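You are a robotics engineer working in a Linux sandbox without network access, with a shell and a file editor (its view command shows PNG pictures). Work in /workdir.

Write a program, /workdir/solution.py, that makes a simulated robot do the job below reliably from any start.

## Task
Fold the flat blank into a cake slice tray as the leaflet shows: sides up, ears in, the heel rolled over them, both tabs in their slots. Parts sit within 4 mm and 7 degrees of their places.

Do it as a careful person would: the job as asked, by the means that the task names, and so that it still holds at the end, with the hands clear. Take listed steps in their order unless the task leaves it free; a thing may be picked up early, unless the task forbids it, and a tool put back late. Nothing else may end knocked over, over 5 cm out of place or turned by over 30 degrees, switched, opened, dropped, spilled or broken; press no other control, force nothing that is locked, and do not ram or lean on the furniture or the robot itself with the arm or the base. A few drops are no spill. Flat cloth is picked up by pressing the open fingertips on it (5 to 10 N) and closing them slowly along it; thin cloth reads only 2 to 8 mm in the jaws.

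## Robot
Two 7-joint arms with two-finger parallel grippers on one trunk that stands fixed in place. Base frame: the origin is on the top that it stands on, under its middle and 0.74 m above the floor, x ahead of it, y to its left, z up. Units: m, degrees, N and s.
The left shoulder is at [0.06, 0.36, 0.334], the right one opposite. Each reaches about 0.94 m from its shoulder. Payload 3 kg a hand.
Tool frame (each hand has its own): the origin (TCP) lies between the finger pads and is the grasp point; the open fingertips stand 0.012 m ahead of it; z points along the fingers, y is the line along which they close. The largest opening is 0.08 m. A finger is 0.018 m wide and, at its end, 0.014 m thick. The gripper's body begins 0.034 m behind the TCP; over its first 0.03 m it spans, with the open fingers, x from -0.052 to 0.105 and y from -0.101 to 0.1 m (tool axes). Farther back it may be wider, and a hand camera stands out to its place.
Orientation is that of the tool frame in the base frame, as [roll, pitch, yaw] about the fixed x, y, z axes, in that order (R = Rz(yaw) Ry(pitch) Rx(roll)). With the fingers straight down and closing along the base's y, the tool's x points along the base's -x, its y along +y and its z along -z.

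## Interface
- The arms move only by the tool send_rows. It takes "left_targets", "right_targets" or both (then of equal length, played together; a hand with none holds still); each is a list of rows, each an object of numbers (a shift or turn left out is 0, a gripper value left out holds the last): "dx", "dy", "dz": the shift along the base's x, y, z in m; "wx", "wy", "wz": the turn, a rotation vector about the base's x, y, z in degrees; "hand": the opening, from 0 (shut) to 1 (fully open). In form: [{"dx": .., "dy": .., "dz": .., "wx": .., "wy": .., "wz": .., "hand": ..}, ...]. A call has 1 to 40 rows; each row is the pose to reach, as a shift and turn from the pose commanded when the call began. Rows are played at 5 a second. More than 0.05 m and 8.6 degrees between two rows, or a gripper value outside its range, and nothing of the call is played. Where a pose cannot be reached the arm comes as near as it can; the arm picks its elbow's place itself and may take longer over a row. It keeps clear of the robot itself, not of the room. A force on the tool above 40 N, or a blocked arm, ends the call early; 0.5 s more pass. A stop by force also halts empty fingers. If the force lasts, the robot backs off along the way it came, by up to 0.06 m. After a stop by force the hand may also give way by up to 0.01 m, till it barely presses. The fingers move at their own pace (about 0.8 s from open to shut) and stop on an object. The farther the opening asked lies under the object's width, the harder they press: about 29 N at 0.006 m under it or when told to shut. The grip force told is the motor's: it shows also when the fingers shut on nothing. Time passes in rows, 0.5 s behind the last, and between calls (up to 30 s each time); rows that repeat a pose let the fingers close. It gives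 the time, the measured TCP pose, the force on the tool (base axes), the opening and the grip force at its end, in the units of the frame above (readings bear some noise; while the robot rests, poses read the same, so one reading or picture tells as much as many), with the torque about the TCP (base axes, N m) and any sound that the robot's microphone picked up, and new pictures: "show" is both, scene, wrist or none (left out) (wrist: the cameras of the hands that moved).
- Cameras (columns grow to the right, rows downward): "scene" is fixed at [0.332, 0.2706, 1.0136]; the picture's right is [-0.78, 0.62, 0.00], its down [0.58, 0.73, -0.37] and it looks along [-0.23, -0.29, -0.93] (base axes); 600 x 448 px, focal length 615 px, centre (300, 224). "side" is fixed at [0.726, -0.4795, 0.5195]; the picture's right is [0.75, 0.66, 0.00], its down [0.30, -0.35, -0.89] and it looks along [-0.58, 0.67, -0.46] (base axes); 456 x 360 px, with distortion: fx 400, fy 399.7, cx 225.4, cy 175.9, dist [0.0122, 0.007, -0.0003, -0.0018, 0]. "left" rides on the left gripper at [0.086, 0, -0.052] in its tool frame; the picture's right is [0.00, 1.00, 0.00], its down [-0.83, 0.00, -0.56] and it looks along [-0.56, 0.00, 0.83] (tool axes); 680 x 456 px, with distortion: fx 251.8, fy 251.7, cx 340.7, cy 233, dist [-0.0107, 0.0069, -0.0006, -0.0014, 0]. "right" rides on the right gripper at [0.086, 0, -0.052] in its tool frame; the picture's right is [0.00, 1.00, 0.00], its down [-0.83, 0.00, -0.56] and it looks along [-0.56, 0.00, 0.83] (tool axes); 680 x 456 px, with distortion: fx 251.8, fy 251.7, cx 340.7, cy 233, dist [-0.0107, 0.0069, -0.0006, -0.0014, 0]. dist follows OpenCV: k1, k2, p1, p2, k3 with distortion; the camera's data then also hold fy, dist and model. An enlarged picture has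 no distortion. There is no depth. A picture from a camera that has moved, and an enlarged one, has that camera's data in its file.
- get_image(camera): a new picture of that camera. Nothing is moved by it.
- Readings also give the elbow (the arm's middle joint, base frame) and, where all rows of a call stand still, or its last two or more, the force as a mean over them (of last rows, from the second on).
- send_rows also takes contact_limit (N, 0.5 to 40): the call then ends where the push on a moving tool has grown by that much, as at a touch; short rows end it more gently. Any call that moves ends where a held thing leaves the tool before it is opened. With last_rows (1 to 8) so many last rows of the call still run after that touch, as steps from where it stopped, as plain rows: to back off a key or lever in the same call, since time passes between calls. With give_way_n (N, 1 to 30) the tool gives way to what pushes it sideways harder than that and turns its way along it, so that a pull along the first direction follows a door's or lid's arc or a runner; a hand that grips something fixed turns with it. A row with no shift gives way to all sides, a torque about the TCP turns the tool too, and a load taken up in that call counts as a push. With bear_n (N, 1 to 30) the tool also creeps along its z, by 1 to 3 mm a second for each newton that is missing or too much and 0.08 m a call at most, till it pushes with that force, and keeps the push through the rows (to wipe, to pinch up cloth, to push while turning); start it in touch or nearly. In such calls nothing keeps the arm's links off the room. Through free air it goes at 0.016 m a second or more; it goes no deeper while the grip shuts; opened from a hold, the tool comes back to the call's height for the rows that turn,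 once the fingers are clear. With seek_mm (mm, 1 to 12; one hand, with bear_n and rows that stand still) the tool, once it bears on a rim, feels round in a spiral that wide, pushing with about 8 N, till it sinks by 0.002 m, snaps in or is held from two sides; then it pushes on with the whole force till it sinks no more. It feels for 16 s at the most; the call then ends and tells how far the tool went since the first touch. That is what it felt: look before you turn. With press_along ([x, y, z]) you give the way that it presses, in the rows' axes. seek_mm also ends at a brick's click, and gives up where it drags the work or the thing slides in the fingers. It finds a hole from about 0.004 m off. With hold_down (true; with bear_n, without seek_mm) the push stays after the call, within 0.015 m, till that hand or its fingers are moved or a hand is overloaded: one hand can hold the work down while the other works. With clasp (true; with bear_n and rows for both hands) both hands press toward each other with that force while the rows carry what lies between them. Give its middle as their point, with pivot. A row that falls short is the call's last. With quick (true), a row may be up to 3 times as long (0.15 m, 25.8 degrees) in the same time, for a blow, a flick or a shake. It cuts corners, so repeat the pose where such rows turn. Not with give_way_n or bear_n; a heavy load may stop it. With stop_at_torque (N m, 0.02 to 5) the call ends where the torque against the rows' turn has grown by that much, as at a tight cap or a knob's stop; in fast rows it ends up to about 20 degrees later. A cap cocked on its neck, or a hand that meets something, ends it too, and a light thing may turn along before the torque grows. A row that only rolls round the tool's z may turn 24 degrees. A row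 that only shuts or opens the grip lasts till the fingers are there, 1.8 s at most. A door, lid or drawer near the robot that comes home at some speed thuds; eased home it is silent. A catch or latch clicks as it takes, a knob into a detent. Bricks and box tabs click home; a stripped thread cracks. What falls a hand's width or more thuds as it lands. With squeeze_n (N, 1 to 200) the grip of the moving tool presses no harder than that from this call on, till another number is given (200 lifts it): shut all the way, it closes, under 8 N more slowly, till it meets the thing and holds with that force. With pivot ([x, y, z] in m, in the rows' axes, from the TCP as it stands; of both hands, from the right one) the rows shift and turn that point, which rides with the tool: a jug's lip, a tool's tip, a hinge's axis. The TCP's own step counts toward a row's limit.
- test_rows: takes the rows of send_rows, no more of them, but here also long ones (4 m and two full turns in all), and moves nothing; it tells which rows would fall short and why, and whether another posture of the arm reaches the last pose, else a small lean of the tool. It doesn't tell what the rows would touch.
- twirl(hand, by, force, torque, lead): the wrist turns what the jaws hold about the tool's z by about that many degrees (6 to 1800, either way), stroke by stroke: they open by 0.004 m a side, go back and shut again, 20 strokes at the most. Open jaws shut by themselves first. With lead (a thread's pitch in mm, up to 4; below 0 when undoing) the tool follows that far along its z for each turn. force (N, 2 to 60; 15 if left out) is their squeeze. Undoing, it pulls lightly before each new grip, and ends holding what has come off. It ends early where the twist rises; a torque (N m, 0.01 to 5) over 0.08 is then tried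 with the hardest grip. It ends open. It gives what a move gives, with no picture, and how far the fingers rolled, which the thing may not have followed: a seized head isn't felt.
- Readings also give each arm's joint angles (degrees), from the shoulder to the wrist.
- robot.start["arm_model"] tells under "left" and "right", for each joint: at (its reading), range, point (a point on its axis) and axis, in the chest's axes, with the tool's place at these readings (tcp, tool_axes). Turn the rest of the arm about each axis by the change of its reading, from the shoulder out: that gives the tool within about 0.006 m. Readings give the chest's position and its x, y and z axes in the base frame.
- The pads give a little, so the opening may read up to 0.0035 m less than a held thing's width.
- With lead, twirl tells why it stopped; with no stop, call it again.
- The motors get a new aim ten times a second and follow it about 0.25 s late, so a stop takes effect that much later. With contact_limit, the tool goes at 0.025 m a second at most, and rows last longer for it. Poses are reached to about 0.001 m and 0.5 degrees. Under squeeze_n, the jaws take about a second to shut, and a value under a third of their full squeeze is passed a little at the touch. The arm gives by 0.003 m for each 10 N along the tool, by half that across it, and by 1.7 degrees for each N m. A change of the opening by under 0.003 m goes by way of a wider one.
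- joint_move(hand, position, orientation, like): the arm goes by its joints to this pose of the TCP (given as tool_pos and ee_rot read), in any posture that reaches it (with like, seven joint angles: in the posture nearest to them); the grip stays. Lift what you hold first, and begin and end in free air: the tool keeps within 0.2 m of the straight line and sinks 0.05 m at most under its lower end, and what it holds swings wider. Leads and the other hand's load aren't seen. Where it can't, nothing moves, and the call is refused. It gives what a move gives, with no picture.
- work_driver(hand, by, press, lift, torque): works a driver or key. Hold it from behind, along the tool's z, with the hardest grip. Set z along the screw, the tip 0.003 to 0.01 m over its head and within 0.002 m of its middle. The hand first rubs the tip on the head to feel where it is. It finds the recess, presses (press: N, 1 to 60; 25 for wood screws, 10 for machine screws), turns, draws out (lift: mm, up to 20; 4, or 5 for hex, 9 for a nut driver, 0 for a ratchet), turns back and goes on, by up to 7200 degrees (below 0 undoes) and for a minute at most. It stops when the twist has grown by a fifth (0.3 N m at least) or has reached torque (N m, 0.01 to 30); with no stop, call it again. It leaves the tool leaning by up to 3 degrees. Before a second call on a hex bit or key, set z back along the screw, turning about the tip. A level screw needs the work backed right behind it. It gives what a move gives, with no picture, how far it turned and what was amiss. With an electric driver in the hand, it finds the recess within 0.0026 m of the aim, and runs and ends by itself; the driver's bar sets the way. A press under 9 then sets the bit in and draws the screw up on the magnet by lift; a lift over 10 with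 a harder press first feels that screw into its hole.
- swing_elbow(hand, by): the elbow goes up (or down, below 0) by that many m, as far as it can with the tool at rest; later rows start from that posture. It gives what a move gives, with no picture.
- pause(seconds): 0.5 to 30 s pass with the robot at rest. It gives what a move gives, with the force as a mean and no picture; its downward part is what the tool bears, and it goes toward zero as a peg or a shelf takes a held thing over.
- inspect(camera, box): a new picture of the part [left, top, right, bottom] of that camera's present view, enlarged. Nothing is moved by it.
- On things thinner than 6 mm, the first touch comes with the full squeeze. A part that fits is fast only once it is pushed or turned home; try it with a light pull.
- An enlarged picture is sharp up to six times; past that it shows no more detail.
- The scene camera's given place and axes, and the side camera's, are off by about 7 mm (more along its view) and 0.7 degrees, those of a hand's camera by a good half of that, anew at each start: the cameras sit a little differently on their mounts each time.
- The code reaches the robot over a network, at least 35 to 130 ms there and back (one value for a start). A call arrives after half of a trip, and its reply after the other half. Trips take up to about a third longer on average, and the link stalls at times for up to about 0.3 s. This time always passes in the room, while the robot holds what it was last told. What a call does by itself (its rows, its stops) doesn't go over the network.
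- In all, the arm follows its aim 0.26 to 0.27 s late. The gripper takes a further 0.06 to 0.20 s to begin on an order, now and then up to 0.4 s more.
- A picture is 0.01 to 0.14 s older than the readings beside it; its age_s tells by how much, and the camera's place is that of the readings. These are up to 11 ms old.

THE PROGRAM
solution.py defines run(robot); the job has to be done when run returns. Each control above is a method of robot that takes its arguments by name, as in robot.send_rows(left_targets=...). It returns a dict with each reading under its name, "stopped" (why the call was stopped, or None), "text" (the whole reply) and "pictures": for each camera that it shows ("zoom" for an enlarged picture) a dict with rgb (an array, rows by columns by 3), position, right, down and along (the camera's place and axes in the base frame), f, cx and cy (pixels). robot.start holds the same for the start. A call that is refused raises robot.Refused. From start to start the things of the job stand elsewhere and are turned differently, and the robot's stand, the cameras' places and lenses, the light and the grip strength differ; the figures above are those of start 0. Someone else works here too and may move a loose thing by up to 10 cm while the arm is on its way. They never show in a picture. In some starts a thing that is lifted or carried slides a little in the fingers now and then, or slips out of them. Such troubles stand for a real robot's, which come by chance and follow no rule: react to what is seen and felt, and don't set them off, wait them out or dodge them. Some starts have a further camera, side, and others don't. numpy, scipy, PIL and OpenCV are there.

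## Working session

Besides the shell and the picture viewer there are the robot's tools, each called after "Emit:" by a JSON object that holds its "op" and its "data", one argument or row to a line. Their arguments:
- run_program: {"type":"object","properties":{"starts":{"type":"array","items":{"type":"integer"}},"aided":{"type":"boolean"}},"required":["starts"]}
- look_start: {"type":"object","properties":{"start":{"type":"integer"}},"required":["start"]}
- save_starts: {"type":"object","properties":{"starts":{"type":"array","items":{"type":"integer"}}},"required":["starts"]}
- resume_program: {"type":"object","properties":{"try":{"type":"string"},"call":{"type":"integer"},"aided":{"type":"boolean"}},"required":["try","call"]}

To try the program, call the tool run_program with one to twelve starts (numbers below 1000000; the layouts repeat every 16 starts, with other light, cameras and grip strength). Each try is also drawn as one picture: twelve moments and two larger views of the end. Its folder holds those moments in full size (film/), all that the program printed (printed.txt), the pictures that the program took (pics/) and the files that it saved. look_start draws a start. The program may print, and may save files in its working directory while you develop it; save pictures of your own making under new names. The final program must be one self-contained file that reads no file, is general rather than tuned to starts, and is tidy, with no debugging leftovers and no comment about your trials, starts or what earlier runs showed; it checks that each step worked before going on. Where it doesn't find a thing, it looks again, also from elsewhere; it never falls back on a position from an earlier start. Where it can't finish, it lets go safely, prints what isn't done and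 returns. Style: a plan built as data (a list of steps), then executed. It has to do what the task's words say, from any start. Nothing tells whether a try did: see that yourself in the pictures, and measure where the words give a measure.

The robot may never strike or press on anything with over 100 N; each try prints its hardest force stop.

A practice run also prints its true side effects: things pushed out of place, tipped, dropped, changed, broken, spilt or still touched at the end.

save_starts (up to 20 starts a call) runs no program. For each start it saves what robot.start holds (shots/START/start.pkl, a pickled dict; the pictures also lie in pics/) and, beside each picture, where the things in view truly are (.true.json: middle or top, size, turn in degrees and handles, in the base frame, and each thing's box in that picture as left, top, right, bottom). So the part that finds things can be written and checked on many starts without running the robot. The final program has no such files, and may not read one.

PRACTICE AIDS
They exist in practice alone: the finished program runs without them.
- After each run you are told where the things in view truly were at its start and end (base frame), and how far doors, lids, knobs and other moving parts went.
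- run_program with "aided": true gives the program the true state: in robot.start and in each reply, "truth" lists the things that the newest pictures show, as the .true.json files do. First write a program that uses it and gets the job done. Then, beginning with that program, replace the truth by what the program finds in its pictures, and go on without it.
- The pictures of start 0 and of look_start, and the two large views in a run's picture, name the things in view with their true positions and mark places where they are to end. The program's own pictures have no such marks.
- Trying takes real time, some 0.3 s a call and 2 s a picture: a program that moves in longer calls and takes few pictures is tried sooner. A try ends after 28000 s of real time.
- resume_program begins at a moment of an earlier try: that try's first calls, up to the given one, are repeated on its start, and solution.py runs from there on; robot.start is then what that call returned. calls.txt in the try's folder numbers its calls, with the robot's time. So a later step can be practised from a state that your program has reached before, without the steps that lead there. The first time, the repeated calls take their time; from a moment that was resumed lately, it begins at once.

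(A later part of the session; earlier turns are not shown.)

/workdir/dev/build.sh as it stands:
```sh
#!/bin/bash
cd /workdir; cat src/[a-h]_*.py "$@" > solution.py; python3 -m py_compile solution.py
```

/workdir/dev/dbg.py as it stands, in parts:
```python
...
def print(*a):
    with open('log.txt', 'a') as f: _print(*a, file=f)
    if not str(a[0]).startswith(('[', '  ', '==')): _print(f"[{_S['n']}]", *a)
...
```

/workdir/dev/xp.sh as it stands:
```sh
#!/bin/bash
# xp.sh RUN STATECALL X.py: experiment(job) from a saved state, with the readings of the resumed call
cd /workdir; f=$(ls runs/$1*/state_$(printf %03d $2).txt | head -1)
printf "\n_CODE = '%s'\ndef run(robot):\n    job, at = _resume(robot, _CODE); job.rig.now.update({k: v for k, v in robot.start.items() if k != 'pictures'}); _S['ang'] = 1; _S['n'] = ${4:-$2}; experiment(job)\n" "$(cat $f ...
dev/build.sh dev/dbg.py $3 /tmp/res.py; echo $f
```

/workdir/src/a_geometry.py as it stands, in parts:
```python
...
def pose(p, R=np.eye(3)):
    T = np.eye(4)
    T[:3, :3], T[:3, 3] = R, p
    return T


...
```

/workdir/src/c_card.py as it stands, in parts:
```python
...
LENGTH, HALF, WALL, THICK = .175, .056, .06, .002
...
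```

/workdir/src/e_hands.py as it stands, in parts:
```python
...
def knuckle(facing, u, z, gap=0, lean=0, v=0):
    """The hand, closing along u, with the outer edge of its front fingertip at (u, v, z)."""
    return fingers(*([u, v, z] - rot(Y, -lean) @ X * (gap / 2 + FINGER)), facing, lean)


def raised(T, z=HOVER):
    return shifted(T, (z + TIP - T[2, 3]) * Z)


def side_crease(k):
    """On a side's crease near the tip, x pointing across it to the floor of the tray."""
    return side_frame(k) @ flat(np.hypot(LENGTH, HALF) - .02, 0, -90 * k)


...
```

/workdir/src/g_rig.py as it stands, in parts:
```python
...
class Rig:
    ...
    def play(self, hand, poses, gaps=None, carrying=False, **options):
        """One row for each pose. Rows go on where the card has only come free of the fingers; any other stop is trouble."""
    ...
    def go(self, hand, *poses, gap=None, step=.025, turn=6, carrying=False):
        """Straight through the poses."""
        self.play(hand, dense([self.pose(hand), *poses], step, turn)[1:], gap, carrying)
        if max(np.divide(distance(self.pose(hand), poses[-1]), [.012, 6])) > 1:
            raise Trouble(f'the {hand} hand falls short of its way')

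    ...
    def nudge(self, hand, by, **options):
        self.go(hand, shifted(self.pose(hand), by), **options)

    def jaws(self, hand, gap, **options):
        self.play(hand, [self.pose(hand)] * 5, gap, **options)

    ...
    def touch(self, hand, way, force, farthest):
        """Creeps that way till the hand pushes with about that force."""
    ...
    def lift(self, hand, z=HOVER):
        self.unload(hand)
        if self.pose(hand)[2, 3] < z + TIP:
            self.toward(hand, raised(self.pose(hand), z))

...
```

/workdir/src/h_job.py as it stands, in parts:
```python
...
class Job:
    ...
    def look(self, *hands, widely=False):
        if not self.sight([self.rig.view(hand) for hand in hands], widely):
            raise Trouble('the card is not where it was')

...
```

Emit:
{"op": "run_program", "data": {
  "starts": [0,1,3,5],
  "aided": true
}}

```text
start 0: the program ran to its end; ended at 201 s after 107 calls; force stops 1, the hardest at 40 N; side effects: none; picture: runs/059_start0/film.png
truly, at the start (base frame, m): cake slice blank middle [0.193, 0.028, 0.001], turned -153.0 degrees; letter k block middle [0.23, 0.48, 0.012], turned 98.0 degrees; cake slice blank left ear middle [0.229, 0.157, 0.001], turned to -0.0 degrees (shut 107.0, open 0.0); cake slice blank left side middle [0.249, 0.045, 0.001], turned to -0.0 degrees (shut 90.0, open 0.0); letter b block middle [0.22, 0.55, 0.012], turned 84.0 degrees
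truly, at the end (base frame, m): cake slice blank middle [0.257, 0.085, 0.001], turned -161.0 degrees; cake slice blank left ear middle [0.296, 0.207, 0.026], turned to 0.4 degrees (shut 107.0, open 0.0); cake slice blank heel wall middle [0.218, 0.196, 0.001], turned to -0.0 degrees (shut 90.0, open 0.0); cake slice blank wall top middle [0.207, 0.227, 0.001], turned to 0.2 degrees (shut 90.0, open 0.0); cake slice blank inner wall middle [0.197, 0.255, 0.001], turned to 0.0 degrees (shut 90.0, open 0.0); cake slice blank left side middle [0.3, 0.094, 0.027], turned to 58.3 degrees (shut 90.0, open 0.0); cake slice blank right side middle [0.206, 0.056, 0.001], turned to 0.0 degrees (shut 90.0, open 0.0); cake slice blank right ear middle [0.139, 0.148, 0.001], turned to 0.4 degrees (shut 107.0, open 0.0); letter k block middle [0.23, 0.48, 0.012], turned 98.0 degrees; letter y block middle [0.15, 0.49, 0.012], turned -87.0 degrees; letter b block middle [0.22, 0.55, 0.012], turned 84.0 degrees; letter e block middle [0.14, 0.56, 0.012], turned 100.0 degrees; leaflet middle [-0.204, 0.035, 0.133], turned 86.0 degrees
truly, parts that move: cake slice blank left ear turns from 107 (shut) to 0 (open) degrees: -0 at the start, -0 to 0.4 on the way, 0.4 at the end; cake slice blank left side turns from 90 (shut) to 0 (open) degrees: -0 at the start, -0 to 116.9 on the way, 58.3 at the end; cake slice blank heel wall turns from 90 (shut) to 0 (open) degrees: -0 at the start, -0 to 0.1 on the way, -0 at the end; cake slice blank wall top turns from 90 (shut) to 0 (open) degrees: -0 at the start, -0 to 0.2 on the way, 0.2 at the end; cake slice blank inner wall turns from 90 (shut) to 0 (open) degrees: -0 at the start, -0 to -0 on the way, 0 at the end; cake slice blank right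 side turns from 90 (shut) to 0 (open) degrees: -0 at the start, -0 to 0.1 on the way, 0 at the end; cake slice blank right ear turns from 107 (shut) to 0 (open) degrees: -0 at the start, -0 to 0.4 on the way, 0.4 at the end
[87] fold the right side up: the right hand stopped in row 3 (right hand): the force on the tool passed its limit at 40 N (the readings are from after the stop); the commanded pose is now the measured one
[105] fold the right side up: the card is not where it was
[107] not done: fold the right side up; turn the left ear in; turn the right ear in; raise the heel wall; roll the heel over the ears; press the tabs into their slots; let go and see that the tray holds

start 1: the program ran to its end; ended at 200 s after 120 calls; force stops 2, the hardest at 40 N; side effects: none; picture: runs/059_start1/film.png
truly, at the start (base frame, m): cake slice blank middle [0.17, -0.008, 0.001], turned 9.0 degrees; leaflet middle [0.437, 0.021, 0.133], turned -75.0 degrees; cake slice blank right ear middle [0.275, -0.091, 0.001], turned to -0.0 degrees (shut 107.0, open 0.0); cake slice blank right side middle [0.226, 0.011, 0.001], turned to -0.0 degrees (shut 90.0, open 0.0)
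truly, at the end (base frame, m): cake slice blank middle [0.204, -0.177, 0.001], turned 41.0 degrees; cake slice blank left ear middle [0.212, -0.305, 0.026], turned to 0.3 degrees (shut 107.0, open 0.0); cake slice blank heel wall middle [0.281, -0.267, 0.001], turned to -0.0 degrees (shut 90.0, open 0.0); cake slice blank wall top middle [0.302, -0.291, 0.001], turned to 0.4 degrees (shut 90.0, open 0.0); cake slice blank inner wall middle [0.322, -0.314, 0.001], turned to 0.0 degrees (shut 90.0, open 0.0); cake slice blank left side middle [0.167, -0.201, 0.027], turned to 58.1 degrees (shut 90.0, open 0.0); cake slice blank right side middle [0.241, -0.132, 0.001], turned to 0.0 degrees (shut 90.0, open 0.0); cake slice blank right ear middle [0.337, -0.193, 0.001], turned to 0.3 degrees (shut 107.0, open 0.0); leaflet middle [0.437, 0.021, 0.133], turned -75.0 degrees; letter y block middle [0.15, -0.49, 0.012], turned 93.0 degrees; letter k block middle [0.07, -0.48, 0.012], turned -82.0 degrees; letter e block middle [0.16, -0.56, 0.012], turned -80.0 degrees; letter b block middle [0.08, -0.55, 0.012], turned -96.0 degrees
truly, parts that move: cake slice blank right ear turns from 107 (shut) to 0 (open) degrees: -0 at the start, -0 to 0.3 on the way, 0.3 at the end; cake slice blank right side turns from 90 (shut) to 0 (open) degrees: -0 at the start, -0 to -0 on the way, 0 at the end; cake slice blank left side turns from 90 (shut) to 0 (open) degrees: -0 at the start, -0 to 118.1 on the way, 58.1 at the end; cake slice blank heel wall turns from 90 (shut) to 0 (open) degrees: -0 at the start, -0 to 0.3 on the way, -0 at the end; cake slice blank left ear turns from 107 (shut) to 0 (open) degrees: -0 at the start, -0 to 0.3 on the way, 0.3 at the end; cake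 slice blank wall top turns from 90 (shut) to 0 (open) degrees: -0 at the start, -0 to 0.4 on the way, 0.4 at the end; cake slice blank inner wall turns from 90 (shut) to 0 (open) degrees: -0 at the start, -0 to -0 on the way, 0 at the end
[97] fold the right side up: the left hand stopped in row 4 (left hand): the force on the tool passed its limit at 40 N (the readings are from after the stop); the commanded pose is now the measured one
[118] fold the right side up: the left hand stopped in row 4 (left hand): the force on the tool passed its limit at 40 N (the readings are from after the stop); the commanded pose is now the measured one
[120] not done: fold the right side up; turn the left ear in; turn the right ear in; raise the heel wall; roll the heel over the ears; press the tabs into their slots; let go and see that the tray holds

start 3: the program ran to its end; ended at 659 s after 306 calls; force stops 3, the hardest at 43 N; side effects: none; picture: runs/059_start3/film.png
truly, at the start (base frame, m): cake slice blank middle [0.17, -0.032, 0.001], turned 68.0 degrees; leaflet middle [0.504, 0.01, 0.133], turned -89.0 degrees; cake slice blank inner wall middle [0.338, -0.098, 0.001], turned to -0.0 degrees (shut 90.0, open 0.0); cake slice blank left ear middle [0.228, -0.152, 0.001], turned to -0.0 degrees (shut 107.0, open 0.0); cake slice blank wall top middle [0.31, -0.087, 0.001], turned to -0.0 degrees (shut 90.0, open 0.0); cake slice blank right ear middle [0.295, 0.016, 0.001], turned to -0.0 degrees (shut 107.0, open 0.0); cake slice blank heel wall middle [0.28, -0.075, 0.001], turned to -0.0 degrees (shut 90.0, open 0.0); letter y block middle [0.15, -0.49, 0.012], turned 93.0 degrees
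truly, at the end (base frame, m): cake slice blank middle [0.411, 0.064, 0.046], turned -39.0 degrees; cake slice blank left side middle [0.372, 0.085, 0.071], turned to 58.9 degrees (shut 90.0, open 0.0); cake slice blank left ear middle [0.311, 0.024, 0.032], turned to 87.0 degrees (shut 107.0, open 0.0); cake slice blank right side middle [0.439, 0.029, 0.071], turned to 58.4 degrees (shut 90.0, open 0.0); cake slice blank inner wall middle [0.317, -0.051, 0.041], turned to 5.4 degrees (shut 90.0, open 0.0); cake slice blank heel wall middle [0.344, -0.017, 0.006], turned to 41.8 degrees (shut 90.0, open 0.0); cake slice blank wall top middle [0.325, -0.041, 0.014], turned to 48.5 degrees (shut 90.0, open 0.0); cake slice blank right ear middle [0.391, -0.043, 0.031], turned to 83.1 degrees (shut 107.0, open 0.0); leaflet middle [0.511, 0.01, 0.133], turned -88.0 degrees
truly, parts that move: cake slice blank inner wall turns from 90 (shut) to 0 (open) degrees: -0 at the start, -0 to 17.1 on the way, 5.4 at the end; cake slice blank left ear turns from 107 (shut) to 0 (open) degrees: -0 at the start, -0 to 106.9 on the way, 87 at the end; cake slice blank wall top turns from 90 (shut) to 0 (open) degrees: -0 at the start, -0.3 to 85.5 on the way, 48.5 at the end; cake slice blank right ear turns from 107 (shut) to 0 (open) degrees: -0 at the start, -0 to 107 on the way, 83.1 at the end; cake slice blank heel wall turns from 90 (shut) to 0 (open) degrees: -0 at the start, -0.1 to 89.5 on the way, 41.8 at the end; cake slice blank left side turns from 90 (shut) to 0 (open) degrees: -0 at the start, -0 to 118.5 on the way, 58.9 at the end; cake slice blank right side turns from 90 (shut) to 0 (open) degrees: -0 at the start, -0 to 118.4 on the way, 58.4 at the end
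[102] fold the right side up: the left hand stopped in row 4 (left hand): the force on the tool passed its limit at 40 N (the readings are from after the stop); the commanded pose is now the measured one
[158] turn the left ear in: the left hand stopped in row 1 (left hand): the force on the tool passed its limit at 40 N (the readings are from after the stop); the commanded pose is now the measured one
[211] raise the heel wall: the left arm has no free way
[268] roll the heel over the ears: the right hand stopped in row 12 (right hand): the force on the tool passed its limit at 43 N (the readings are from after the stop); the commanded pose is now the measured one
[306] raise the heel wall: the card is not to be seen
[306] not done: raise the heel wall; roll the heel over the ears; press the tabs into their slots; let go and see that the tray holds

start 5: the program ran to its end; ended at 541 s after 246 calls; force stops 1, the hardest at 40 N; side effects: none; picture: runs/059_start5/film.png
truly, at the start (base frame, m): cake slice blank middle [0.139, 0.013, 0.001], turned 2.0 degrees; leaflet middle [0.41, -0.126, 0.133], turned -103.0 degrees; cake slice blank right ear middle [0.232, -0.082, 0.001], turned to -0.0 degrees (shut 107.0, open 0.0); cake slice blank right side middle [0.196, 0.025, 0.001], turned to -0.0 degrees (shut 90.0, open 0.0)
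truly, at the end (base frame, m): cake slice blank middle [0.275, 0.172, 0.001], turned -13.0 degrees; cake slice blank inner wall middle [0.235, -0.004, 0.001], turned to 0.0 degrees (shut 90.0, open 0.0); cake slice blank wall top middle [0.241, 0.026, 0.001], turned to 0.1 degrees (shut 90.0, open 0.0); cake slice blank right side middle [0.32, 0.168, 0.026], turned to 57.8 degrees (shut 90.0, open 0.0); cake slice blank left side middle [0.234, 0.187, 0.027], turned to 58.9 degrees (shut 90.0, open 0.0); cake slice blank heel wall middle [0.249, 0.057, 0.001], turned to 0.0 degrees (shut 90.0, open 0.0); cake slice blank left ear middle [0.205, 0.098, 0.038], turned to 87.1 degrees (shut 107.0, open 0.0); cake slice blank right ear middle [0.307, 0.075, 0.038], turned to 86.4 degrees (shut 107.0, open 0.0); leaflet middle [0.41, -0.126, 0.133], turned -103.0 degrees
truly, parts that move: cake slice blank right ear turns from 107 (shut) to 0 (open) degrees: -0 at the start, -0 to 86.7 on the way, 86.4 at the end; cake slice blank right side turns from 90 (shut) to 0 (open) degrees: -0 at the start, -0 to 116.9 on the way, 57.8 at the end; cake slice blank heel wall turns from 90 (shut) to 0 (open) degrees: -0 at the start, -0.1 to 0.7 on the way, 0 at the end; cake slice blank wall top turns from 90 (shut) to 0 (open) degrees: -0 at the start, -0.1 to 0.4 on the way, 0.1 at the end; cake slice blank left side turns from 90 (shut) to 0 (open) degrees: -0 at the start, -0 to 118.2 on the way, 58.9 at the end; cake slice blank inner wall turns from 90 (shut) to 0 (open) degrees: -0 at the start, -0.1 to 0.2 on the way, 0 at the end; cake slice blank left ear turns from 107 (shut) to 0 (open) degrees: -0 at the start, -0 to 87.4 on the way, 87.1 at the end
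[173] turn the left ear in: the card is not where it was
[217] raise the heel wall: the left arm has no free way
[241] raise the heel wall: the right hand stopped in row 3 (right hand): the force on the tool passed its limit at 40 N (the readings are from after the stop); the commanded pose is now the measured one
[246] not done: raise the heel wall; roll the heel over the ears; press the tabs into their slots; let go and see that the tray holds
```

```bash
cd /workdir; c(){ grep -v "^   true" runs/$1/log.txt | awk -v a=$2 -v b=$3 '{match($0,/\[[0-9]+\]/); n=substr($0,RSTART+1,RLENGTH-2)+0; if(n>=a&&n<=b)print}' | cut -c1-${4:-175}; }; declare -f c > dev/c.sh; echo 'cd /workdir; c "$@"' >> dev/c.sh; chmod +x dev/c.sh; c 059_start0 60 107 | awk '!/ fit /||!s[$1]++'; echo; c 059_start1 88 98
```

```text
[60] fit 0.2244 0.1644 -71.1 moved [-0.311 -0.572] -0.4 folds [20 0 0 0 0 0 0] agree 0.84 [ 0 136 216 44 200 128 0 112] stray 0.04 doubt 0.2 0.2 0.1 | err 0.6 -2.5 0.9 true [2
  [61] send r n5 p 179.9 79.7 6.7 F -0.3 0.5 0.2 g 0.0/22
  [62] send r n40 p 156.1 1.1 42.5 F 1.0 4.3 1.2 g 0.0/23
  [63] send r n12 p 174.2 64.9 88.9 F 0.6 0.2 0.2 g 0.0/23
  [64] send l n1 p -11.0 -13.8 2.6 F 0.5 -0.2 1.8 g 79.9/0
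  [65] send l n2 p -9.2 -14.5 35.3 F 0.5 -0.6 -0.3 g 79.9/0
  [66] send l n1 p -11.1 -17.6 34.7 F 0.4 -0.4 -0.5 g 79.9/0
[68] fit 0.2281 0.1672 -71.1 moved [-1.466 4.323] -0.1 folds [58 0 0 0 0 0 0] agree 1.37 [ 0 148 304 72 276 264 12 292] stray 0.00 doubt 0.1 0.2 0.1 | err -0.9 1.8 0.9 true [5
== [68] fold the right side up t 364
[68] setup R of 1: ease 19 merit 14 [0.228 0.167] -71 tip right 90 way 1 [[-29, 20, 83, 159, -49, 27, -27], [65, 19, -32, 153, -139, -15, 14]] t 364
  [69] send l n3 p -9.1 -20.7 90.9 F 0.1 -1.0 -0.2 g 79.9/0
  [70] join r n0 p 208.3 75.0 83.6 F 0.4 0.4 -0.3 g 0.0/23 q [16, 16, 31, 143, -16, 24, -30] dq 0
  [71] join r n0 p 190.1 -12.8 74.2 F 0.2 1.0 -0.5 g 0.0/22 q [-6, 17, 56, 151, -32, 25, -29] dq 1
  [72] join r n0 p 180.5 -81.2 90.1 F 0.3 -0.5 -0.6 g 0.0/23 q [-29, 20, 84, 160, -49, 26, -27] dq 0
  [73] join l n0 p -10.4 17.9 34.6 F 0.3 -0.6 -0.3 g 79.9/0 q [66, 19, -33, 154, -136, -15, 10] dq 3
[75] fit 0.2277 0.1669 -71.1 moved [ 0.141 -0.437] 0.0 folds [58 0 0 0 0 0 0] agree 1.43 [ 0 208 416 200 120 196 12 276] stray 0.00 doubt 0.2 0.2 0.1 | err -0.8 1.4 0.9 true [
  [76] send l n3 p -9.5 19.1 4.3 F 0.1 0.4 0.6 g 79.9/0
  [77] send l n1 p -9.0 19.2 2.4 F 0.2 0.3 2.1 g 79.8/0
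  [78] send l n1 p -9.0 19.1 2.0 F 0.3 2.0 7.4 g 79.8/0
  [79] send l n1 p -8.4 18.5 2.0 F -2.5 1.2 17.8 g 79.8/0
  [80] send l n1 p -8.4 18.5 2.0 F -1.2 3.0 22.9 g 79.8/0
  [81] send r n1 p 179.4 -81.3 90.1 F 0.5 1.0 0.0 g 0.0/22
[83] fit 0.2242 0.1665 -70.9 moved [-0.737 -3.426] 0.2 folds [59 0 0 0 0 0 0] agree 1.27 [ 0 340 328 116 120 132 8 224] stray 0.00 doubt 0.2 0.2 0.1 | err -1.5 -1.8 1.1 true [
  [84] send r n1 p 180.7 -82.3 74.4 F 0.0 1.4 -1.0 g 0.0/23
  [85] send r n4 p 181.2 -82.1 3.9 F -0.5 0.1 -0.1 g 0.0/22
  [86] send r n6 bear p 181.4 -81.8 0.8 F -0.2 -0.3 0.4 g 0.0/22
  [87] send r n6 bear p 181.6 -81.9 0.3 F 0.3 -0.6 0.1 g 6.4/0 STOP stopped in row 3 (right hand): the force on the tool passed its limit at 40 N (the readings are from after 
  [88] send l n4 p -8.2 22.2 90.5 F -0.3 0.6 -0.2 g 80.0/0
  [89] send r n4 p 181.7 -81.7 88.6 F -0.0 -0.1 0.1 g 0.3/0
[91] leaflet [-0.108  0.018] 175 score 0.44
[93] fit 0.2280 0.1682 -69.8 moved [-0.345 4.135] 1.1 folds [59 0 0 0 0 0 0] agree 1.62 [ 0 240 400 248 128 252 16 336] stray 0.00 doubt 0.2 0.2 0.1 | err 0.3 1.3 1.2 true [58
== [93] fold the right side up t 410
[93] setup R of 1: ease 20 merit 15 [0.228 0.168] -70 tip right 90 way 1 [[-30, 26, 83, 158, -57, 31, -23], [65, 19, -32, 153, -139, -14, 15]] t 410
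  [94] join r n0 p 180.0 -81.4 89.6 F -0.0 0.2 0.4 g 0.3/0 q [-30, 27, 83, 158, -57, 32, -23] dq 1
  [95] join l n0 p -9.6 17.7 34.4 F 0.1 0.4 0.5 g 80.0/0 q [65, 19, -32, 154, -138, -14, 14] dq 1
[97] fit 0.2275 0.1687 -69.8 moved [-0.617 -0.327] -0.1 folds [58 1 0 0 0 0 0] agree 1.40 [ 0 232 348 212 116 212 12 268] stray 0.00 doubt 0.2 0.2 0.1 | err -0.3 0.8 1.2 true 
  [98] send l n3 p -11.3 18.4 4.0 F 0.7 -0.1 0.1 g 80.0/0
  [99] send l n1 p -10.9 18.6 2.4 F -1.1 -0.1 4.4 g 79.9/0
  [100] send l n1 p -10.9 18.6 2.1 F -2.0 0.7 8.1 g 79.5/0
  [101] send l n1 p -10.8 18.6 2.0 F -6.1 2.2 21.6 g 79.5/0
  [102] send l n1 p -10.8 18.6 2.0 F -6.4 2.9 24.2 g 79.5/0
  [103] send r n1 p 179.8 -81.2 89.8 F -0.2 0.4 0.0 g 0.3/0
[105] fit 0.2245 0.1681 -69.7 moved [-0.48 -3.027] 0.1 folds [59 1 0 0 0 0 0] agree 1.22 [ 0 324 272 136 124 136 8 224] stray 0.07 doubt 0.2 0.2 0.1 | err -1.7 -1.8 1.3 true [
[105] find_card [  0.225   0.169 290.   ] score 0.42
[105] find_card [  0.222   0.171 290.667] score 0.35
  [106] send l n1 p -9.8 18.2 3.7 F -0.3 1.1 -0.2 g 79.8/0
  [107] send l n4 p -10.5 16.8 88.5 F -0.2 0.7 0.4 g 79.8/0

  [88] send r n1 p -8.8 19.1 2.0 F -1.1 1.5 8.5 g 80.0/0
  [89] send r n1 p -8.7 19.0 2.0 F -1.1 3.9 16.2 g 80.0/0
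  [90] send r n1 p -8.8 18.8 2.0 F 1.3 2.3 23.9 g 80.0/0
  [91] send l n1 p 180.4 -82.0 90.3 F -0.7 -0.3 -0.4 g 0.1/24
[93] fit 0.2620 -0.2422 129.8 moved [ 0.407 -0.79 ] 0.1 folds [58 0 0 0 0 0 0] agree 1.14 [ 0 228 316 112 84 216 8 180] stray 0.00 doubt 0.3 0.3 0.1 | err -0.0 0.0 -0.2 true [
  [94] send l n1 p 180.1 -81.9 74.2 F -0.3 0.4 -0.6 g 0.1/24
  [95] send l n4 p 182.0 -80.1 2.0 F -0.8 -0.3 -1.0 g 0.1/24
  [96] send l n6 bear p 181.9 -80.4 0.2 F 1.0 -1.1 3.3 g 0.1/24
  [97] send l n6 bear p 181.5 -77.8 0.1 F 0.5 0.4 -0.1 g 0.1/0 STOP stopped in row 4 (left hand): the force on the tool passed its limit at 40 N (the readings are from after t
  [98] send l n4 p 181.4 -78.1 90.8 F 1.2 -0.2 -0.4 g 0.1/0
```

```bash
cd /workdir; cat > dev/x2.py <<'E'
def experiment(job):
    rig = job.rig; hand = 'left'; k = -1
    job.look('left', 'right'); crease = job.card.frame @ side_crease(k); inward = crease[:3, 0]
    for gap in (.006, 0, .006, .012, 0, .006, .012, .006):
        print('  gap', gap)
        try:
            start = crease @ knuckle(90 * k, -WALL - .007, .003, gap)
            rig.go(hand, raised(start, .02), gap=gap); rig.jaws(hand, gap); rig.go(hand, start)
            rig.play(hand, [rig.pose(hand)] * 10, bear_n=2)
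            rig.play(hand, [rig.pose(hand)] * 2)
            rig.touch(hand, inward, 4.5, .012)
            rig.nudge(hand, Z * .001 - inward * .002)
        except Trouble as t: print('  trouble')
        rig.lift(hand, .02)
E
ls runs/059_start1; dev/xp.sh 059_start1 $(ls runs/059_start1/state_* | sed 's/.*_0*//;s/.txt//' | awk '$1<94' | tail -1) dev/x2.py 94
```

```text
calls.txt
film
film.png
log.txt
pics
printed.txt
solution.py
state_000.txt
state_004.txt
state_025.txt
state_079.txt
state_103.txt
runs/059_start1/state_079.txt
```

Emit:
{"op": "resume_program", "data": {
  "try": "059_start1",
  "call": 94,
  "aided": true
}}

```text
start 1: the program ran to its end; ended at 266 s after 66 calls; force stops 2, the hardest at 40 N; side effects: slice is still touched; picture: runs/060_start1/film.png
truly, at the start (base frame, m): cake slice blank middle [0.17, -0.008, 0.001], turned 9.0 degrees; leaflet middle [0.437, 0.021, 0.133], turned -75.0 degrees; cake slice blank right ear middle [0.275, -0.091, 0.001], turned to -0.0 degrees (shut 107.0, open 0.0); cake slice blank right side middle [0.226, 0.011, 0.001], turned to -0.0 degrees (shut 90.0, open 0.0)
truly, at the end (base frame, m): cake slice blank middle [0.204, -0.18, 0.001], turned 41.0 degrees; cake slice blank heel wall middle [0.282, -0.268, 0.001], turned to -0.0 degrees (shut 90.0, open 0.0); cake slice blank wall top middle [0.303, -0.293, 0.001], turned to 0.5 degrees (shut 90.0, open 0.0); cake slice blank left ear middle [0.214, -0.308, 0.026], turned to 0.2 degrees (shut 107.0, open 0.0); cake slice blank inner wall middle [0.323, -0.315, 0.001], turned to 0.0 degrees (shut 90.0, open 0.0); cake slice blank right side middle [0.241, -0.134, 0.002], turned to 0.9 degrees (shut 90.0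, open 0.0); cake slice blank left side middle [0.167, -0.204, 0.027], turned to 57.9 degrees (shut 90.0, open 0.0); cake slice blank right ear middle [0.337, -0.194, 0.002], turned to 0.2 degrees (shut 107.0, open 0.0); leaflet middle [0.437, 0.021, 0.133], turned -75.0 degrees; letter y block middle [0.15, -0.49, 0.012], turned 93.0 degrees
truly, parts that move: cake slice blank right ear turns from 107 (shut) to 0 (open) degrees: -0 at the start, -0 to 0.3 on the way, 0.2 at the end; cake slice blank right side turns from 90 (shut) to 0 (open) degrees: -0 at the start, -0 to 1 on the way, 0.9 at the end; cake slice blank left side turns from 90 (shut) to 0 (open) degrees: -0 at the start, -0 to 118.1 on the way, 57.9 at the end; cake slice blank heel wall turns from 90 (shut) to 0 (open) degrees: -0 at the start, -0 to 0.3 on the way, -0 at the end; cake slice blank left ear turns from 107 (shut) to 0 (open) degrees: -0 at the start, -0 to 0.3 on the way, 0.2 at the end; cake slice blank wall top turns from 90 (shut) to 0 (open) degrees: -0 at the start, -0 to 0.6 on the way, 0.5 at the end; cake slice blank inner wall turns from 90 (shut) to 0 (open) degrees: -0 at the start, -0 to -0 on the way, 0 at the end
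```

```bash
cd /workdir; dev/c.sh 060_start1 0 999 130; dev/c.sh 059_start3 150 160;  dev/c.sh 059_start3 196 300 | awk '!/ fit /||!s[$1]++'
```

```text
[96] fit 0.2622 -0.2421 129.8 moved [-0.254 -1.617] 0.1 folds [58 0 0 0 0 0 0] agree 1.07 [ 0 204 240 116 88 216 8 200] stray 0.00
  gap 0.006
  [97] send l n3 p 182.9 -84.4 18.7 F 0.5 -0.3 -0.7 g 6.2/0
  [98] send l n5 p 182.8 -84.7 19.0 F 0.3 -0.5 0.5 g 6.2/0
  [99] send l n1 p 180.9 -87.4 3.6 F 0.7 0.2 -0.1 g 6.2/0
  [100] send l n10 bear p 181.0 -87.4 0.1 F -1.2 0.3 -0.6 g 6.2/0
  [101] send l n2 p 181.0 -87.4 0.1 F 0.0 0.0 -0.4 g 6.2/0
  [102] send l n6 bear p 178.6 -81.1 0.4 F -0.3 -4.1 -0.2 g 5.3/0
  [103] send l n1 p 179.5 -81.3 0.6 F 0.5 -0.4 0.4 g 6.2/0
  [104] send l n1 p 179.1 -81.9 19.0 F -0.5 0.2 0.3 g 6.2/0
  gap 0
  [105] send l n1 p 181.1 -84.1 21.3 F 0.3 -1.3 0.1 g 0.1/25
  [106] send l n5 p 181.1 -83.9 21.3 F 0.3 0.2 -0.4 g 0.1/24
  [107] send l n1 p 182.2 -82.7 2.0 F 0.0 0.4 -0.3 g 0.1/25
  [108] send l n10 bear p 182.0 -83.4 0.2 F 1.0 0.4 3.5 g 0.1/25
  [109] send l n2 p 182.0 -83.4 0.2 F 0.3 -0.7 3.3 g 0.1/25
  [110] send l n6 bear p 180.6 -80.2 0.4 F -0.0 -0.6 1.0 g 0.2/0 STOP stopped in row 6 (left hand): the force on the tool passed i
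  trouble
  [111] send l n1 p 180.1 -80.6 20.5 F 0.2 -0.4 -0.7 g 0.0/0
  gap 0.006
  [112] send l n1 p 181.4 -85.8 20.0 F 0.6 0.1 -0.3 g 6.2/0
  [113] send l n5 p 181.4 -85.8 20.0 F -0.4 -0.8 0.3 g 6.2/0
  [114] send l n1 p 183.1 -87.1 2.2 F -0.5 0.5 0.7 g 6.2/0
  [115] send l n10 bear p 183.2 -86.7 0.2 F 1.0 -1.0 3.1 g 6.2/0
  [116] send l n2 p 183.2 -86.7 0.2 F 0.7 0.6 2.9 g 6.2/0
  [117] send l n6 bear p 182.0 -83.6 0.2 F -0.6 -2.3 3.4 g 6.2/1
  [118] send l n1 p 181.6 -85.2 0.2 F -0.1 -1.0 0.2 g 6.0/0
  [119] send l n1 p 181.0 -86.2 19.1 F 0.3 0.2 0.3 g 6.0/0
  gap 0.012
  [120] send l n1 p 182.6 -88.5 20.7 F -0.3 -0.4 0.0 g 12.2/0
  [121] send l n5 p 182.6 -88.5 20.7 F -0.4 -0.0 -0.1 g 12.2/0
  [122] send l n1 p 182.7 -87.6 4.1 F -0.1 -0.2 0.2 g 12.2/0
  [123] send l n10 bear p 182.4 -87.3 0.4 F 2.2 -0.4 3.3 g 12.1/0
  [124] send l n2 p 182.4 -87.3 0.4 F 1.4 0.6 3.3 g 12.1/0
  [125] send l n6 bear p 181.1 -84.7 0.2 F 0.2 -2.8 3.6 g 11.6/0
  [126] send l n1 p 181.9 -85.7 0.2 F -0.3 0.1 0.4 g 12.0/0
  [127] send l n1 p 182.1 -87.1 20.1 F 0.1 -0.8 0.3 g 12.0/0
  gap 0
  [128] send l n1 p 180.8 -81.6 21.2 F 0.0 -0.4 0.5 g 0.0/25
  [129] send l n5 p 180.6 -81.6 21.2 F 0.7 0.4 -0.1 g 0.0/25
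  [130] send l n1 p 181.3 -84.6 3.9 F 0.6 0.8 -0.2 g 0.0/25
  [131] send l n10 bear p 181.2 -85.1 0.1 F 0.6 -0.5 0.4 g 0.0/25
  [132] send l n2 p 181.2 -85.1 0.1 F -0.1 -0.3 -0.2 g 0.0/25
  [133] send l n6 bear p 179.1 -76.7 0.2 F -1.0 -0.2 0.0 g 0.0/25
  [134] send l n6 bear p 177.7 -71.2 0.2 F 0.1 0.6 0.0 g 0.0/25
  trouble
  [135] send l n1 p 176.0 -70.2 19.7 F -0.3 0.6 0.3 g 0.0/25
  gap 0.006
  [136] send l n1 p 182.7 -87.1 19.5 F -0.3 -0.2 -0.7 g 6.0/0
  [137] send l n5 p 182.7 -87.0 19.5 F 0.6 -0.8 0.0 g 6.0/0
  [138] send l n1 p 181.3 -85.6 2.9 F -0.3 -0.3 -0.8 g 6.0/0
  [139] send l n10 bear p 180.8 -86.0 0.1 F 1.6 0.5 2.3 g 6.0/0
  [140] send l n2 p 180.8 -86.0 0.1 F 0.8 -0.1 3.0 g 6.0/0
  [141] send l n6 bear p 180.3 -84.1 0.3 F -1.0 0.5 -0.4 g 6.0/0 STOP stopped in row 4 (left hand): the force on the tool passed i
  trouble
  [142] send l n1 p 180.5 -85.9 20.1 F -0.6 -0.8 -1.1 g 6.0/0
  gap 0.012
  [143] send l n1 p 182.8 -87.9 19.9 F -0.4 0.3 0.5 g 12.0/0
  [144] send l n5 p 182.9 -88.0 19.9 F 0.3 -0.6 -0.8 g 12.0/0
  [145] send l n1 p 182.3 -89.5 1.8 F -0.2 -0.4 -0.3 g 12.0/0
  [146] send l n10 bear p 182.3 -89.1 0.0 F 0.9 -0.6 3.4 g 11.9/0
  [147] send l n2 p 182.2 -89.2 0.0 F 0.4 -0.6 2.9 g 11.9/0
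  [148] send l n6 bear p 181.2 -87.2 0.2 F 1.4 -3.0 3.5 g 11.4/0
  [149] send l n1 p 182.0 -87.9 0.4 F -0.1 0.5 -0.2 g 12.1/0
  [150] send l n1 p 182.9 -88.6 19.3 F 0.1 0.4 0.4 g 12.0/0
  gap 0.006
  [151] send l n1 p 180.9 -85.7 20.7 F -0.0 -0.4 -0.4 g 5.9/0
  [152] send l n5 p 181.2 -85.8 20.5 F -0.3 0.7 -0.3 g 5.9/0
  [153] send l n1 p 180.7 -87.2 3.3 F -0.6 0.1 -0.1 g 5.9/0
  [154] send l n10 bear p 181.2 -87.6 0.2 F 1.3 -0.0 2.3 g 5.8/0
  [155] send l n2 p 181.2 -87.6 0.2 F 1.2 0.0 3.8 g 5.8/0
  [156] send l n6 bear p 180.0 -85.3 0.2 F -0.1 -1.8 3.9 g 5.9/0
  [157] send l n6 bear p 178.8 -81.7 0.2 F 1.0 -2.3 3.3 g 5.7/0
  [158] send l n6 bear p 177.9 -80.0 0.2 F 0.5 -3.0 3.6 g 5.2/0
  [159] send l n1 p 179.0 -80.8 1.0 F 0.5 -0.8 -0.8 g 6.0/0
  [160] send l n1 p 180.4 -81.2 20.7 F 0.2 0.2 -0.4 g 6.0/0
  [150] join r n0 p -60.7 0.0 89.5 F 0.4 -0.7 -0.8 g 80.1/0 q [137, 27, -78, 154, 56, 33, -1] dq 2
[152] fit 0.3067 -0.0074 100.6 moved [ 1.228 -2.242] 0.5 folds [90 90 0 0 0 0 0] agree 0.59 [ 0 172 32 100 44 84 8 148] stray 0.00 doubt 0.1 0.3 0.1 | err -0.5 -0.4 -0.4 true 
  [153] send l n1 p 163.6 0.7 18.9 F 0.5 0.8 7.7 g 17.1/9
  [154] send l n1 p 164.2 0.0 17.1 F 4.8 1.3 14.5 g 17.0/9
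  [155] send l n1 p 164.0 0.0 15.7 F 2.5 1.0 15.6 g 16.5/11
  [156] send l n1 p 164.0 0.0 14.2 F 1.2 3.0 15.1 g 16.4/11
  [157] send l n1 p 163.9 -0.1 14.2 F -1.1 -1.3 16.3 g 16.4/11
  [158] send l n1 p 164.3 -0.1 14.3 F 0.9 0.2 4.1 g 16.3/10 STOP stopped in row 1 (left hand): the force on the tool passed its limit at 40 N (the readings are from after the 
  [159] send l n1 p 164.6 -0.2 15.3 F -0.2 0.4 0.1 g 16.3/10
  [160] send l n5 p 164.3 -0.1 15.8 F -0.2 0.7 -0.3 g 79.5/0
  [196] send r n39 p -73.1 -37.2 37.8 F 0.7 0.0 -0.2 g 80.1/0
  [197] send r n3 p -73.1 -37.2 89.8 F 0.5 1.0 0.0 g 80.1/0
  [198] send r n2 p -59.6 -1.1 89.9 F -0.1 -0.1 0.4 g 80.1/0
[200] fit 0.3230 -0.0113 105.5 moved [-1.492 -2.603] 0.8 folds [91 89 90 90 0 0 0] agree 0.53 [ 0 188 24 0 32 124 8 156] stray 0.01 doubt 0.2 0.3 0.1 | err -1.1 -0.3 0.5 true 
== [200] raise the heel wall t 844
[200] setup heel of 1: ease 11 merit 11 [ 0.323 -0.011] 106 tip left 90 way 0 [[72, 28, -40, 147, -121, -21, 84], [149, 26, -99, 155, 44, 38, -3]] t 844
[200] setup heel of 30133: ease 11 merit 10 [0.325 0.05 ] 100 tip left 90 way 0 [[73, 12, -55, 152, -154, -23, 95], [142, 29, -87, 147, 47, 42, 7]] t 884
  [201] send l n1 p 167.9 0.7 15.5 F 0.3 -0.7 0.1 g 15.6/12
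  [202] send l n13 p 226.2 -34.9 15.5 F -0.2 -0.7 0.3 g 15.6/11
[202] setup heel of 1: ease 11 merit 11 [0.326 0.051] 100 tip left 90 way 0 [[54, 24, -35, 152, -122, -16, 64], [141, 29, -87, 147, 47, 42, 7]] t 935
  [203] send l n5 p 167.9 0.7 15.2 F -0.5 -0.5 -0.6 g 80.0/0
  [204] send l n1 p 167.0 1.2 20.6 F 0.2 -0.4 0.5 g 80.0/0
  [205] send l n2 p 202.3 -1.8 20.4 F -0.5 0.3 0.2 g 80.0/0
  [206] send l n3 p 202.4 -1.7 89.1 F -0.1 0.1 -0.1 g 80.0/0
  [207] join r n0 p -137.0 40.9 79.4 F -0.7 0.5 0.7 g 80.1/0 q [96, 12, -51, 150, 38, 44, -2] dq 4
  [208] join r n0 p -160.5 33.4 139.4 F 0.3 0.6 0.3 g 80.1/0 q [70, 1, -37, 147, 28, 59, -2] dq 1
  [209] join r n0 p -222.0 37.1 179.2 F 0.3 -0.6 0.6 g 80.1/0 q [44, -5, -20, 147, 19, 70, 0] dq 0
  [210] join r n0 p -301.3 51.2 220.4 F 0.7 -0.0 0.2 g 80.1/0 q [17, -11, -3, 147, 10, 82, 2] dq 0
  [211] join r n0 p -417.8 -1.2 458.1 F 0.3 -0.6 -0.1 g 80.1/0 q [0, -40, 0, 135, 0, 85, 0] dq 0
[213] leaflet [0.413 0.007] 1 score 0.91
[215] fit 0.3248 0.0471 99.8 moved [-3.423 1.86 ] -0.2 folds [57 60 85 93 0 0 0] agree 1.28 [ 4 256 284 120 56 248 16 300] stray 0.00 doubt 0.7 0.6 0.2 | err -0.8 -0.8 -0.2 tr
== [215] raise the heel wall t 978
[215] setup heel of 1: ease 11 merit 10 [0.325 0.047] 100 tip left 90 way 0 [[74, 12, -55, 152, -154, -23, 95], [16, -1, 34, 151, 1, 30, 39]] t 978
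[215] setup heel of 30133: ease 11 merit 10 [0.325 0.047] 100 tip left 90 way 0 [[74, 12, -55, 152, -154, -23, 95], [16, -1, 34, 151, 1, 30, 39]] t 998
[215] setup heel of 1: ease 11 merit 10 [0.325 0.047] 100 tip left 90 way 0 [[74, 12, -55, 152, -154, -23, 95], [16, -1, 34, 151, 1, 30, 39]] t 998
  [216] join l n0 p 200.5 0.2 90.2 F 0.2 -0.0 0.0 g 80.0/0 q [77, 13, -58, 152, -152, -24, 93] dq 3
  [217] join r n0 p -79.8 0.0 139.6 F 0.4 0.3 -0.1 g 80.1/0 q [16, 0, 34, 150, 0, 30, 40] dq 1
[219] fit 0.3250 0.0477 99.6 moved [ 0.524 -0.296] -0.2 folds [58 59 89 94 0 0 0] agree 1.23 [ 0 328 264 156 68 160 8 248] stray 0.00 doubt 0.2 0.3 0.1 | err -0.3 -1.4 -0.4 tr
  [220] send l n4 p 199.2 1.4 20.0 F -0.8 0.2 -0.3 g 80.0/0
  [221] send l n5 p 164.7 -1.9 18.8 F -0.6 -0.8 0.1 g 80.0/0
  [222] send l n5 p 164.8 -1.7 18.7 F -0.1 0.6 0.4 g 17.2/9
  [223] send l n5 p 164.8 -1.8 18.7 F 0.2 0.4 0.3 g 44.2/0
  [224] send l n1 p 164.7 -1.6 15.4 F 0.1 0.4 0.3 g 44.2/0
  [225] send l n1 p 164.9 -1.6 13.1 F -0.3 0.2 0.0 g 44.2/0
  [226] send l n1 p 164.8 -1.7 9.6 F 0.5 -0.9 -0.8 g 44.2/0
  [227] send l n1 p 164.7 -1.5 9.1 F 0.8 -0.2 5.9 g 44.2/0
  [228] send l n1 p 164.5 -1.9 8.9 F -1.8 1.0 17.8 g 44.3/1
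[230] fit 0.3269 0.0424 98.7 moved [-5.543 -0.97 ] -0.9 folds [65 65 91 94 0 0 0] agree 0.70 [ 0 144 92 56 28 168 12 200] stray 0.00 doubt 0.2 0.3 0.1 | err -0.4 -1.6 -0.3 tru
  [231] send r n4 p -144.1 13.8 75.7 F -0.4 0.4 1.0 g 0.0/18
  [232] send r n4 p -143.6 10.7 2.8 F 0.5 -0.3 -0.9 g 0.0/19
  [233] send r n6 bear p -144.2 10.7 0.3 F 0.2 0.9 2.3 g 0.0/19
  [234] send r n6 bear p -139.8 10.8 0.0 F -2.6 -0.1 3.0 g 0.0/19
  [235] send r n22 bear p -113.4 11.1 27.8 F -0.1 0.0 -0.5 g 0.0/19
  [236] send r n22 bear p -72.0 11.3 38.1 F 0.0 -0.5 0.5 g 0.0/19
  [237] send r n4 p -83.8 10.2 41.5 F 0.2 0.4 0.4 g 0.0/18
  [238] send r n8 p -146.5 12.6 50.1 F -0.1 0.6 -0.6 g 0.0/19
[240] fit 0.3268 0.0417 99.2 moved [-0.633 0.226] 0.5 folds [64 65 91 94 2 -3 4] agree 0.39 [ 0 52 48 0 16 100 8 168] stray 0.00 doubt 0.3 0.3 0.2 | err -0.9 0.3 0.2 true [65 
  [241] send r n2 p -144.2 11.1 75.0 F -0.3 -0.1 -0.5 g 0.0/19
  [242] send r n4 p -143.5 13.4 3.3 F 0.6 0.2 -0.9 g 0.0/19
  [243] send r n6 bear p -144.1 13.2 0.2 F -0.0 0.5 1.8 g 0.0/18
  [244] send r n6 bear p -137.0 13.0 0.3 F -3.8 0.6 0.4 g 0.0/19
  [245] send r n22 bear p -130.4 13.2 28.5 F -2.3 -0.0 -0.4 g 0.0/18
  [246] send r n22 bear p -107.9 13.1 52.0 F -2.2 1.6 1.3 g 0.0/19
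  [247] send r n4 p -119.6 13.7 55.2 F 0.2 -0.1 -0.4 g 0.0/19
  [248] send r n4 p -146.2 11.4 49.8 F 0.7 -0.3 0.8 g 0.0/19
[250] fit 0.3267 0.0423 99.2 moved [ 0.583 -0.005] 0.0 folds [64 65 91 94 1 11 6] agree 0.38 [ 0 52 56 0 16 100 4 156] stray 0.00 doubt 0.3 0.4 0.2 | err -1.3 0.5 0.2 true [65
  [251] send r n4 p -143.7 11.7 8.1 F -0.8 -0.8 0.8 g 0.0/18
  [252] send r n40 p -49.1 0.5 77.4 F -1.7 0.9 -0.3 g 14.2/0
  [253] send r n22 p -9.4 -0.5 65.4 F -0.6 -0.5 0.9 g 59.9/0
  [254] send l n1 p 171.3 0.5 16.7 F -0.4 1.0 -0.3 g 44.3/0 STOP stopped in row 1 (left hand): the held thing left the tool; the commanded pose is now the measured one
  [255] send l n1 p 171.2 -1.2 21.7 F 1.0 -1.0 0.9 g 44.4/0
  [256] send l n5 p 171.0 -1.4 21.5 F 0.4 -0.3 -1.2 g 16.5/10
  [257] send l n1 p 170.9 -1.5 18.4 F -0.0 -0.3 -0.1 g 16.5/9
  [258] send l n1 p 171.1 -1.0 17.1 F -0.1 -1.4 5.6 g 16.5/9
  [259] send l n1 p 171.1 -1.0 16.6 F -1.0 0.1 12.8 g 16.5/9
  [260] send l n1 p 171.5 -1.1 16.0 F 1.5 0.7 15.1 g 16.2/12
  [261] send l n1 p 171.5 -1.1 15.7 F 1.3 0.5 16.5 g 16.2/11
  [262] send l n1 p 171.6 -0.9 15.5 F 2.0 0.1 16.8 g 16.2/12
  [264] send l n1 p 171.4 -1.0 14.6 F 1.3 -0.0 16.6 g 16.3/11
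[266] fit 0.3249 0.0470 98.1 moved [4.961 1.042] -1.1 folds [ 89 90 106 106 62 76 19] agree 0.42 [ 0 236 76 0 0 112 0 0] stray 0.01 doubt 0.2 0.5 0.2 | err -1.4 -0.4 0.1 true 
== [266] roll the heel over the ears t 1150
  [267] send r n2 p -9.5 0.4 65.9 F -0.1 -0.4 0.7 g 60.2/0
  [268] send r n22 p 15.7 -1.0 63.7 F -0.6 0.3 0.7 g 33.6/0 STOP stopped in row 12 (right hand): the force on the tool passed its limit at 43 N (the readings are from after th
  [269] send r n2 p 15.7 -0.1 89.3 F -0.3 -0.5 0.5 g 32.6/0
  [270] send l n5 p 166.6 1.1 14.5 F 0.2 0.1 0.1 g 80.1/0
  [271] send l n1 p 167.0 0.9 18.7 F 0.5 0.4 0.1 g 80.1/0
  [272] send l n2 p 201.4 2.9 19.2 F 0.8 -0.1 -0.3 g 80.1/0
  [273] send l n3 p 199.8 3.1 91.5 F 1.2 -1.1 0.6 g 80.1/0
[275] leaflet [0.413 0.007] 1 score 0.60
[277] fit 0.3339 0.0472 100.8 moved [-1.067 -8.977] 2.8 folds [ 55 65 106 106 62 76 19] agree 0.12 [ 0 16 20 0 0 0 0 84] stray 0.31 doubt 1.2 1.4 0.6 | err -77.6 -5.4 1.8 true
[277] find_card [  0.412   0.063 159.333] score 0.14
[277] find_card [ 0.271  0.118 18.   ] score 0.15
  [278] join r n0 p -215.9 -129.0 266.0 F -0.7 0.3 -0.1 g 32.6/0 q [10, -11, 17, 140, 0, 48, 22] dq 0
  [279] join r n0 p -413.6 -17.5 458.2 F 0.5 -0.1 0.2 g 32.6/0 q [0, -40, 0, 135, 0, 84, 0] dq 0
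[281] find_card [ 0.315  0.11  92.667] score 0.20
  [282] join l n0 p 54.0 -68.3 122.7 F -0.3 -0.5 0.8 g 80.1/0 q [74, 3, -48, 153, -102, -2, 15] dq 4
  [283] join l n0 p 23.1 -101.9 168.2 F -0.2 -0.6 -0.3 g 80.1/0 q [79, -5, -45, 153, -59, 18, -54] dq 2
  [284] join l n0 p 25.4 -29.4 190.6 F -0.3 0.8 -0.6 g 80.1/0 q [75, -14, -32, 154, -12, 39, -127] dq 2
[285] fit 0.3249 0.0467 98.1 moved [-0.3 -0. ] 0.0 folds [ 57 57 106 106 62 76 19] agree 0.00 [0 0 0 0 0 4 0 0] stray 0.63 doubt 9.9 3.5 3.9 | err -8.0 120.1 47.1 true [59 58 
[285] find_card [  0.094  -0.3   224.   ] score 0.17
  [286] join l n0 p 90.5 -116.3 242.3 F -0.2 -0.7 0.5 g 80.1/0 q [43, -15, -12, 147, -10, 50, -88] dq 1
  [287] join l n0 p 201.7 -170.4 334.3 F 0.3 0.5 0.9 g 80.1/0 q [16, -22, 0, 139, -7, 66, -47] dq 0
  [288] join l n0 p 299.4 -117.9 458.1 F -0.8 0.1 0.4 g 80.1/0 q [0, -40, 0, 135, 0, 85, 0] dq 0
[290] find_card [ 0.343 -0.015 48.   ] score 0.17
  [291] join r n0 p -207.6 -87.7 334.6 F 0.3 0.4 0.0 g 32.6/0 q [24, -20, 5, 138, 0, 62, -1] dq 1
  [292] join r n0 p 5.8 17.5 189.9 F 0.6 -0.4 -0.2 g 32.6/0 q [46, 0, 13, 140, 0, 40, -1] dq 4
[293] fit 0.3254 0.0435 98.0 moved [-3.549 0.009] -0.0 folds [ 57 57 106 106 62 76 19] agree 0.00 [0 0 0 0 0 4 0 0] stray 0.66 doubt 9.9 3.1 4.0 | err -10.2 117.7 47.0 true [5
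[293] find_card [  0.093   0.301 138.   ] score 0.19
  [294] join r n0 p -414.3 -17.2 457.6 F 0.1 -0.3 0.1 g 32.6/0 q [0, -40, 0, 135, 0, 85, 0] dq 0
[296] find_card [ 0.343 -0.015 48.   ] score 0.17
  [297] join l n0 p 140.8 -127.3 362.3 F -0.7 -0.3 -0.2 g 80.1/0 q [16, -30, 6, 143, 4, 63, -20] dq 1
  [298] join l n0 p 59.6 -4.8 189.6 F -0.5 0.3 0.5 g 80.1/0 q [37, -20, 7, 161, 4, 38, -49] dq 0
[299] fit 0.3403 0.0460 99.2 moved [ -3.141 -15.134] 1.2 folds [ 57 57 106 106 62 76 19] agree 0.04 [ 0 0 0 0 0 44 0 0] stray 0.69 doubt 2.4 10.0 3.7 | err -0.1 108.9 48.2 tru
[299] find_card [ 0.314 -0.012 -4.   ] score 0.13
  [300] join l n0 p 144.7 -119.3 329.2 F -0.6 -0.9 -0.2 g 80.1/0 q [18, -29, 5, 147, 2, 60, -24] dq 0
```

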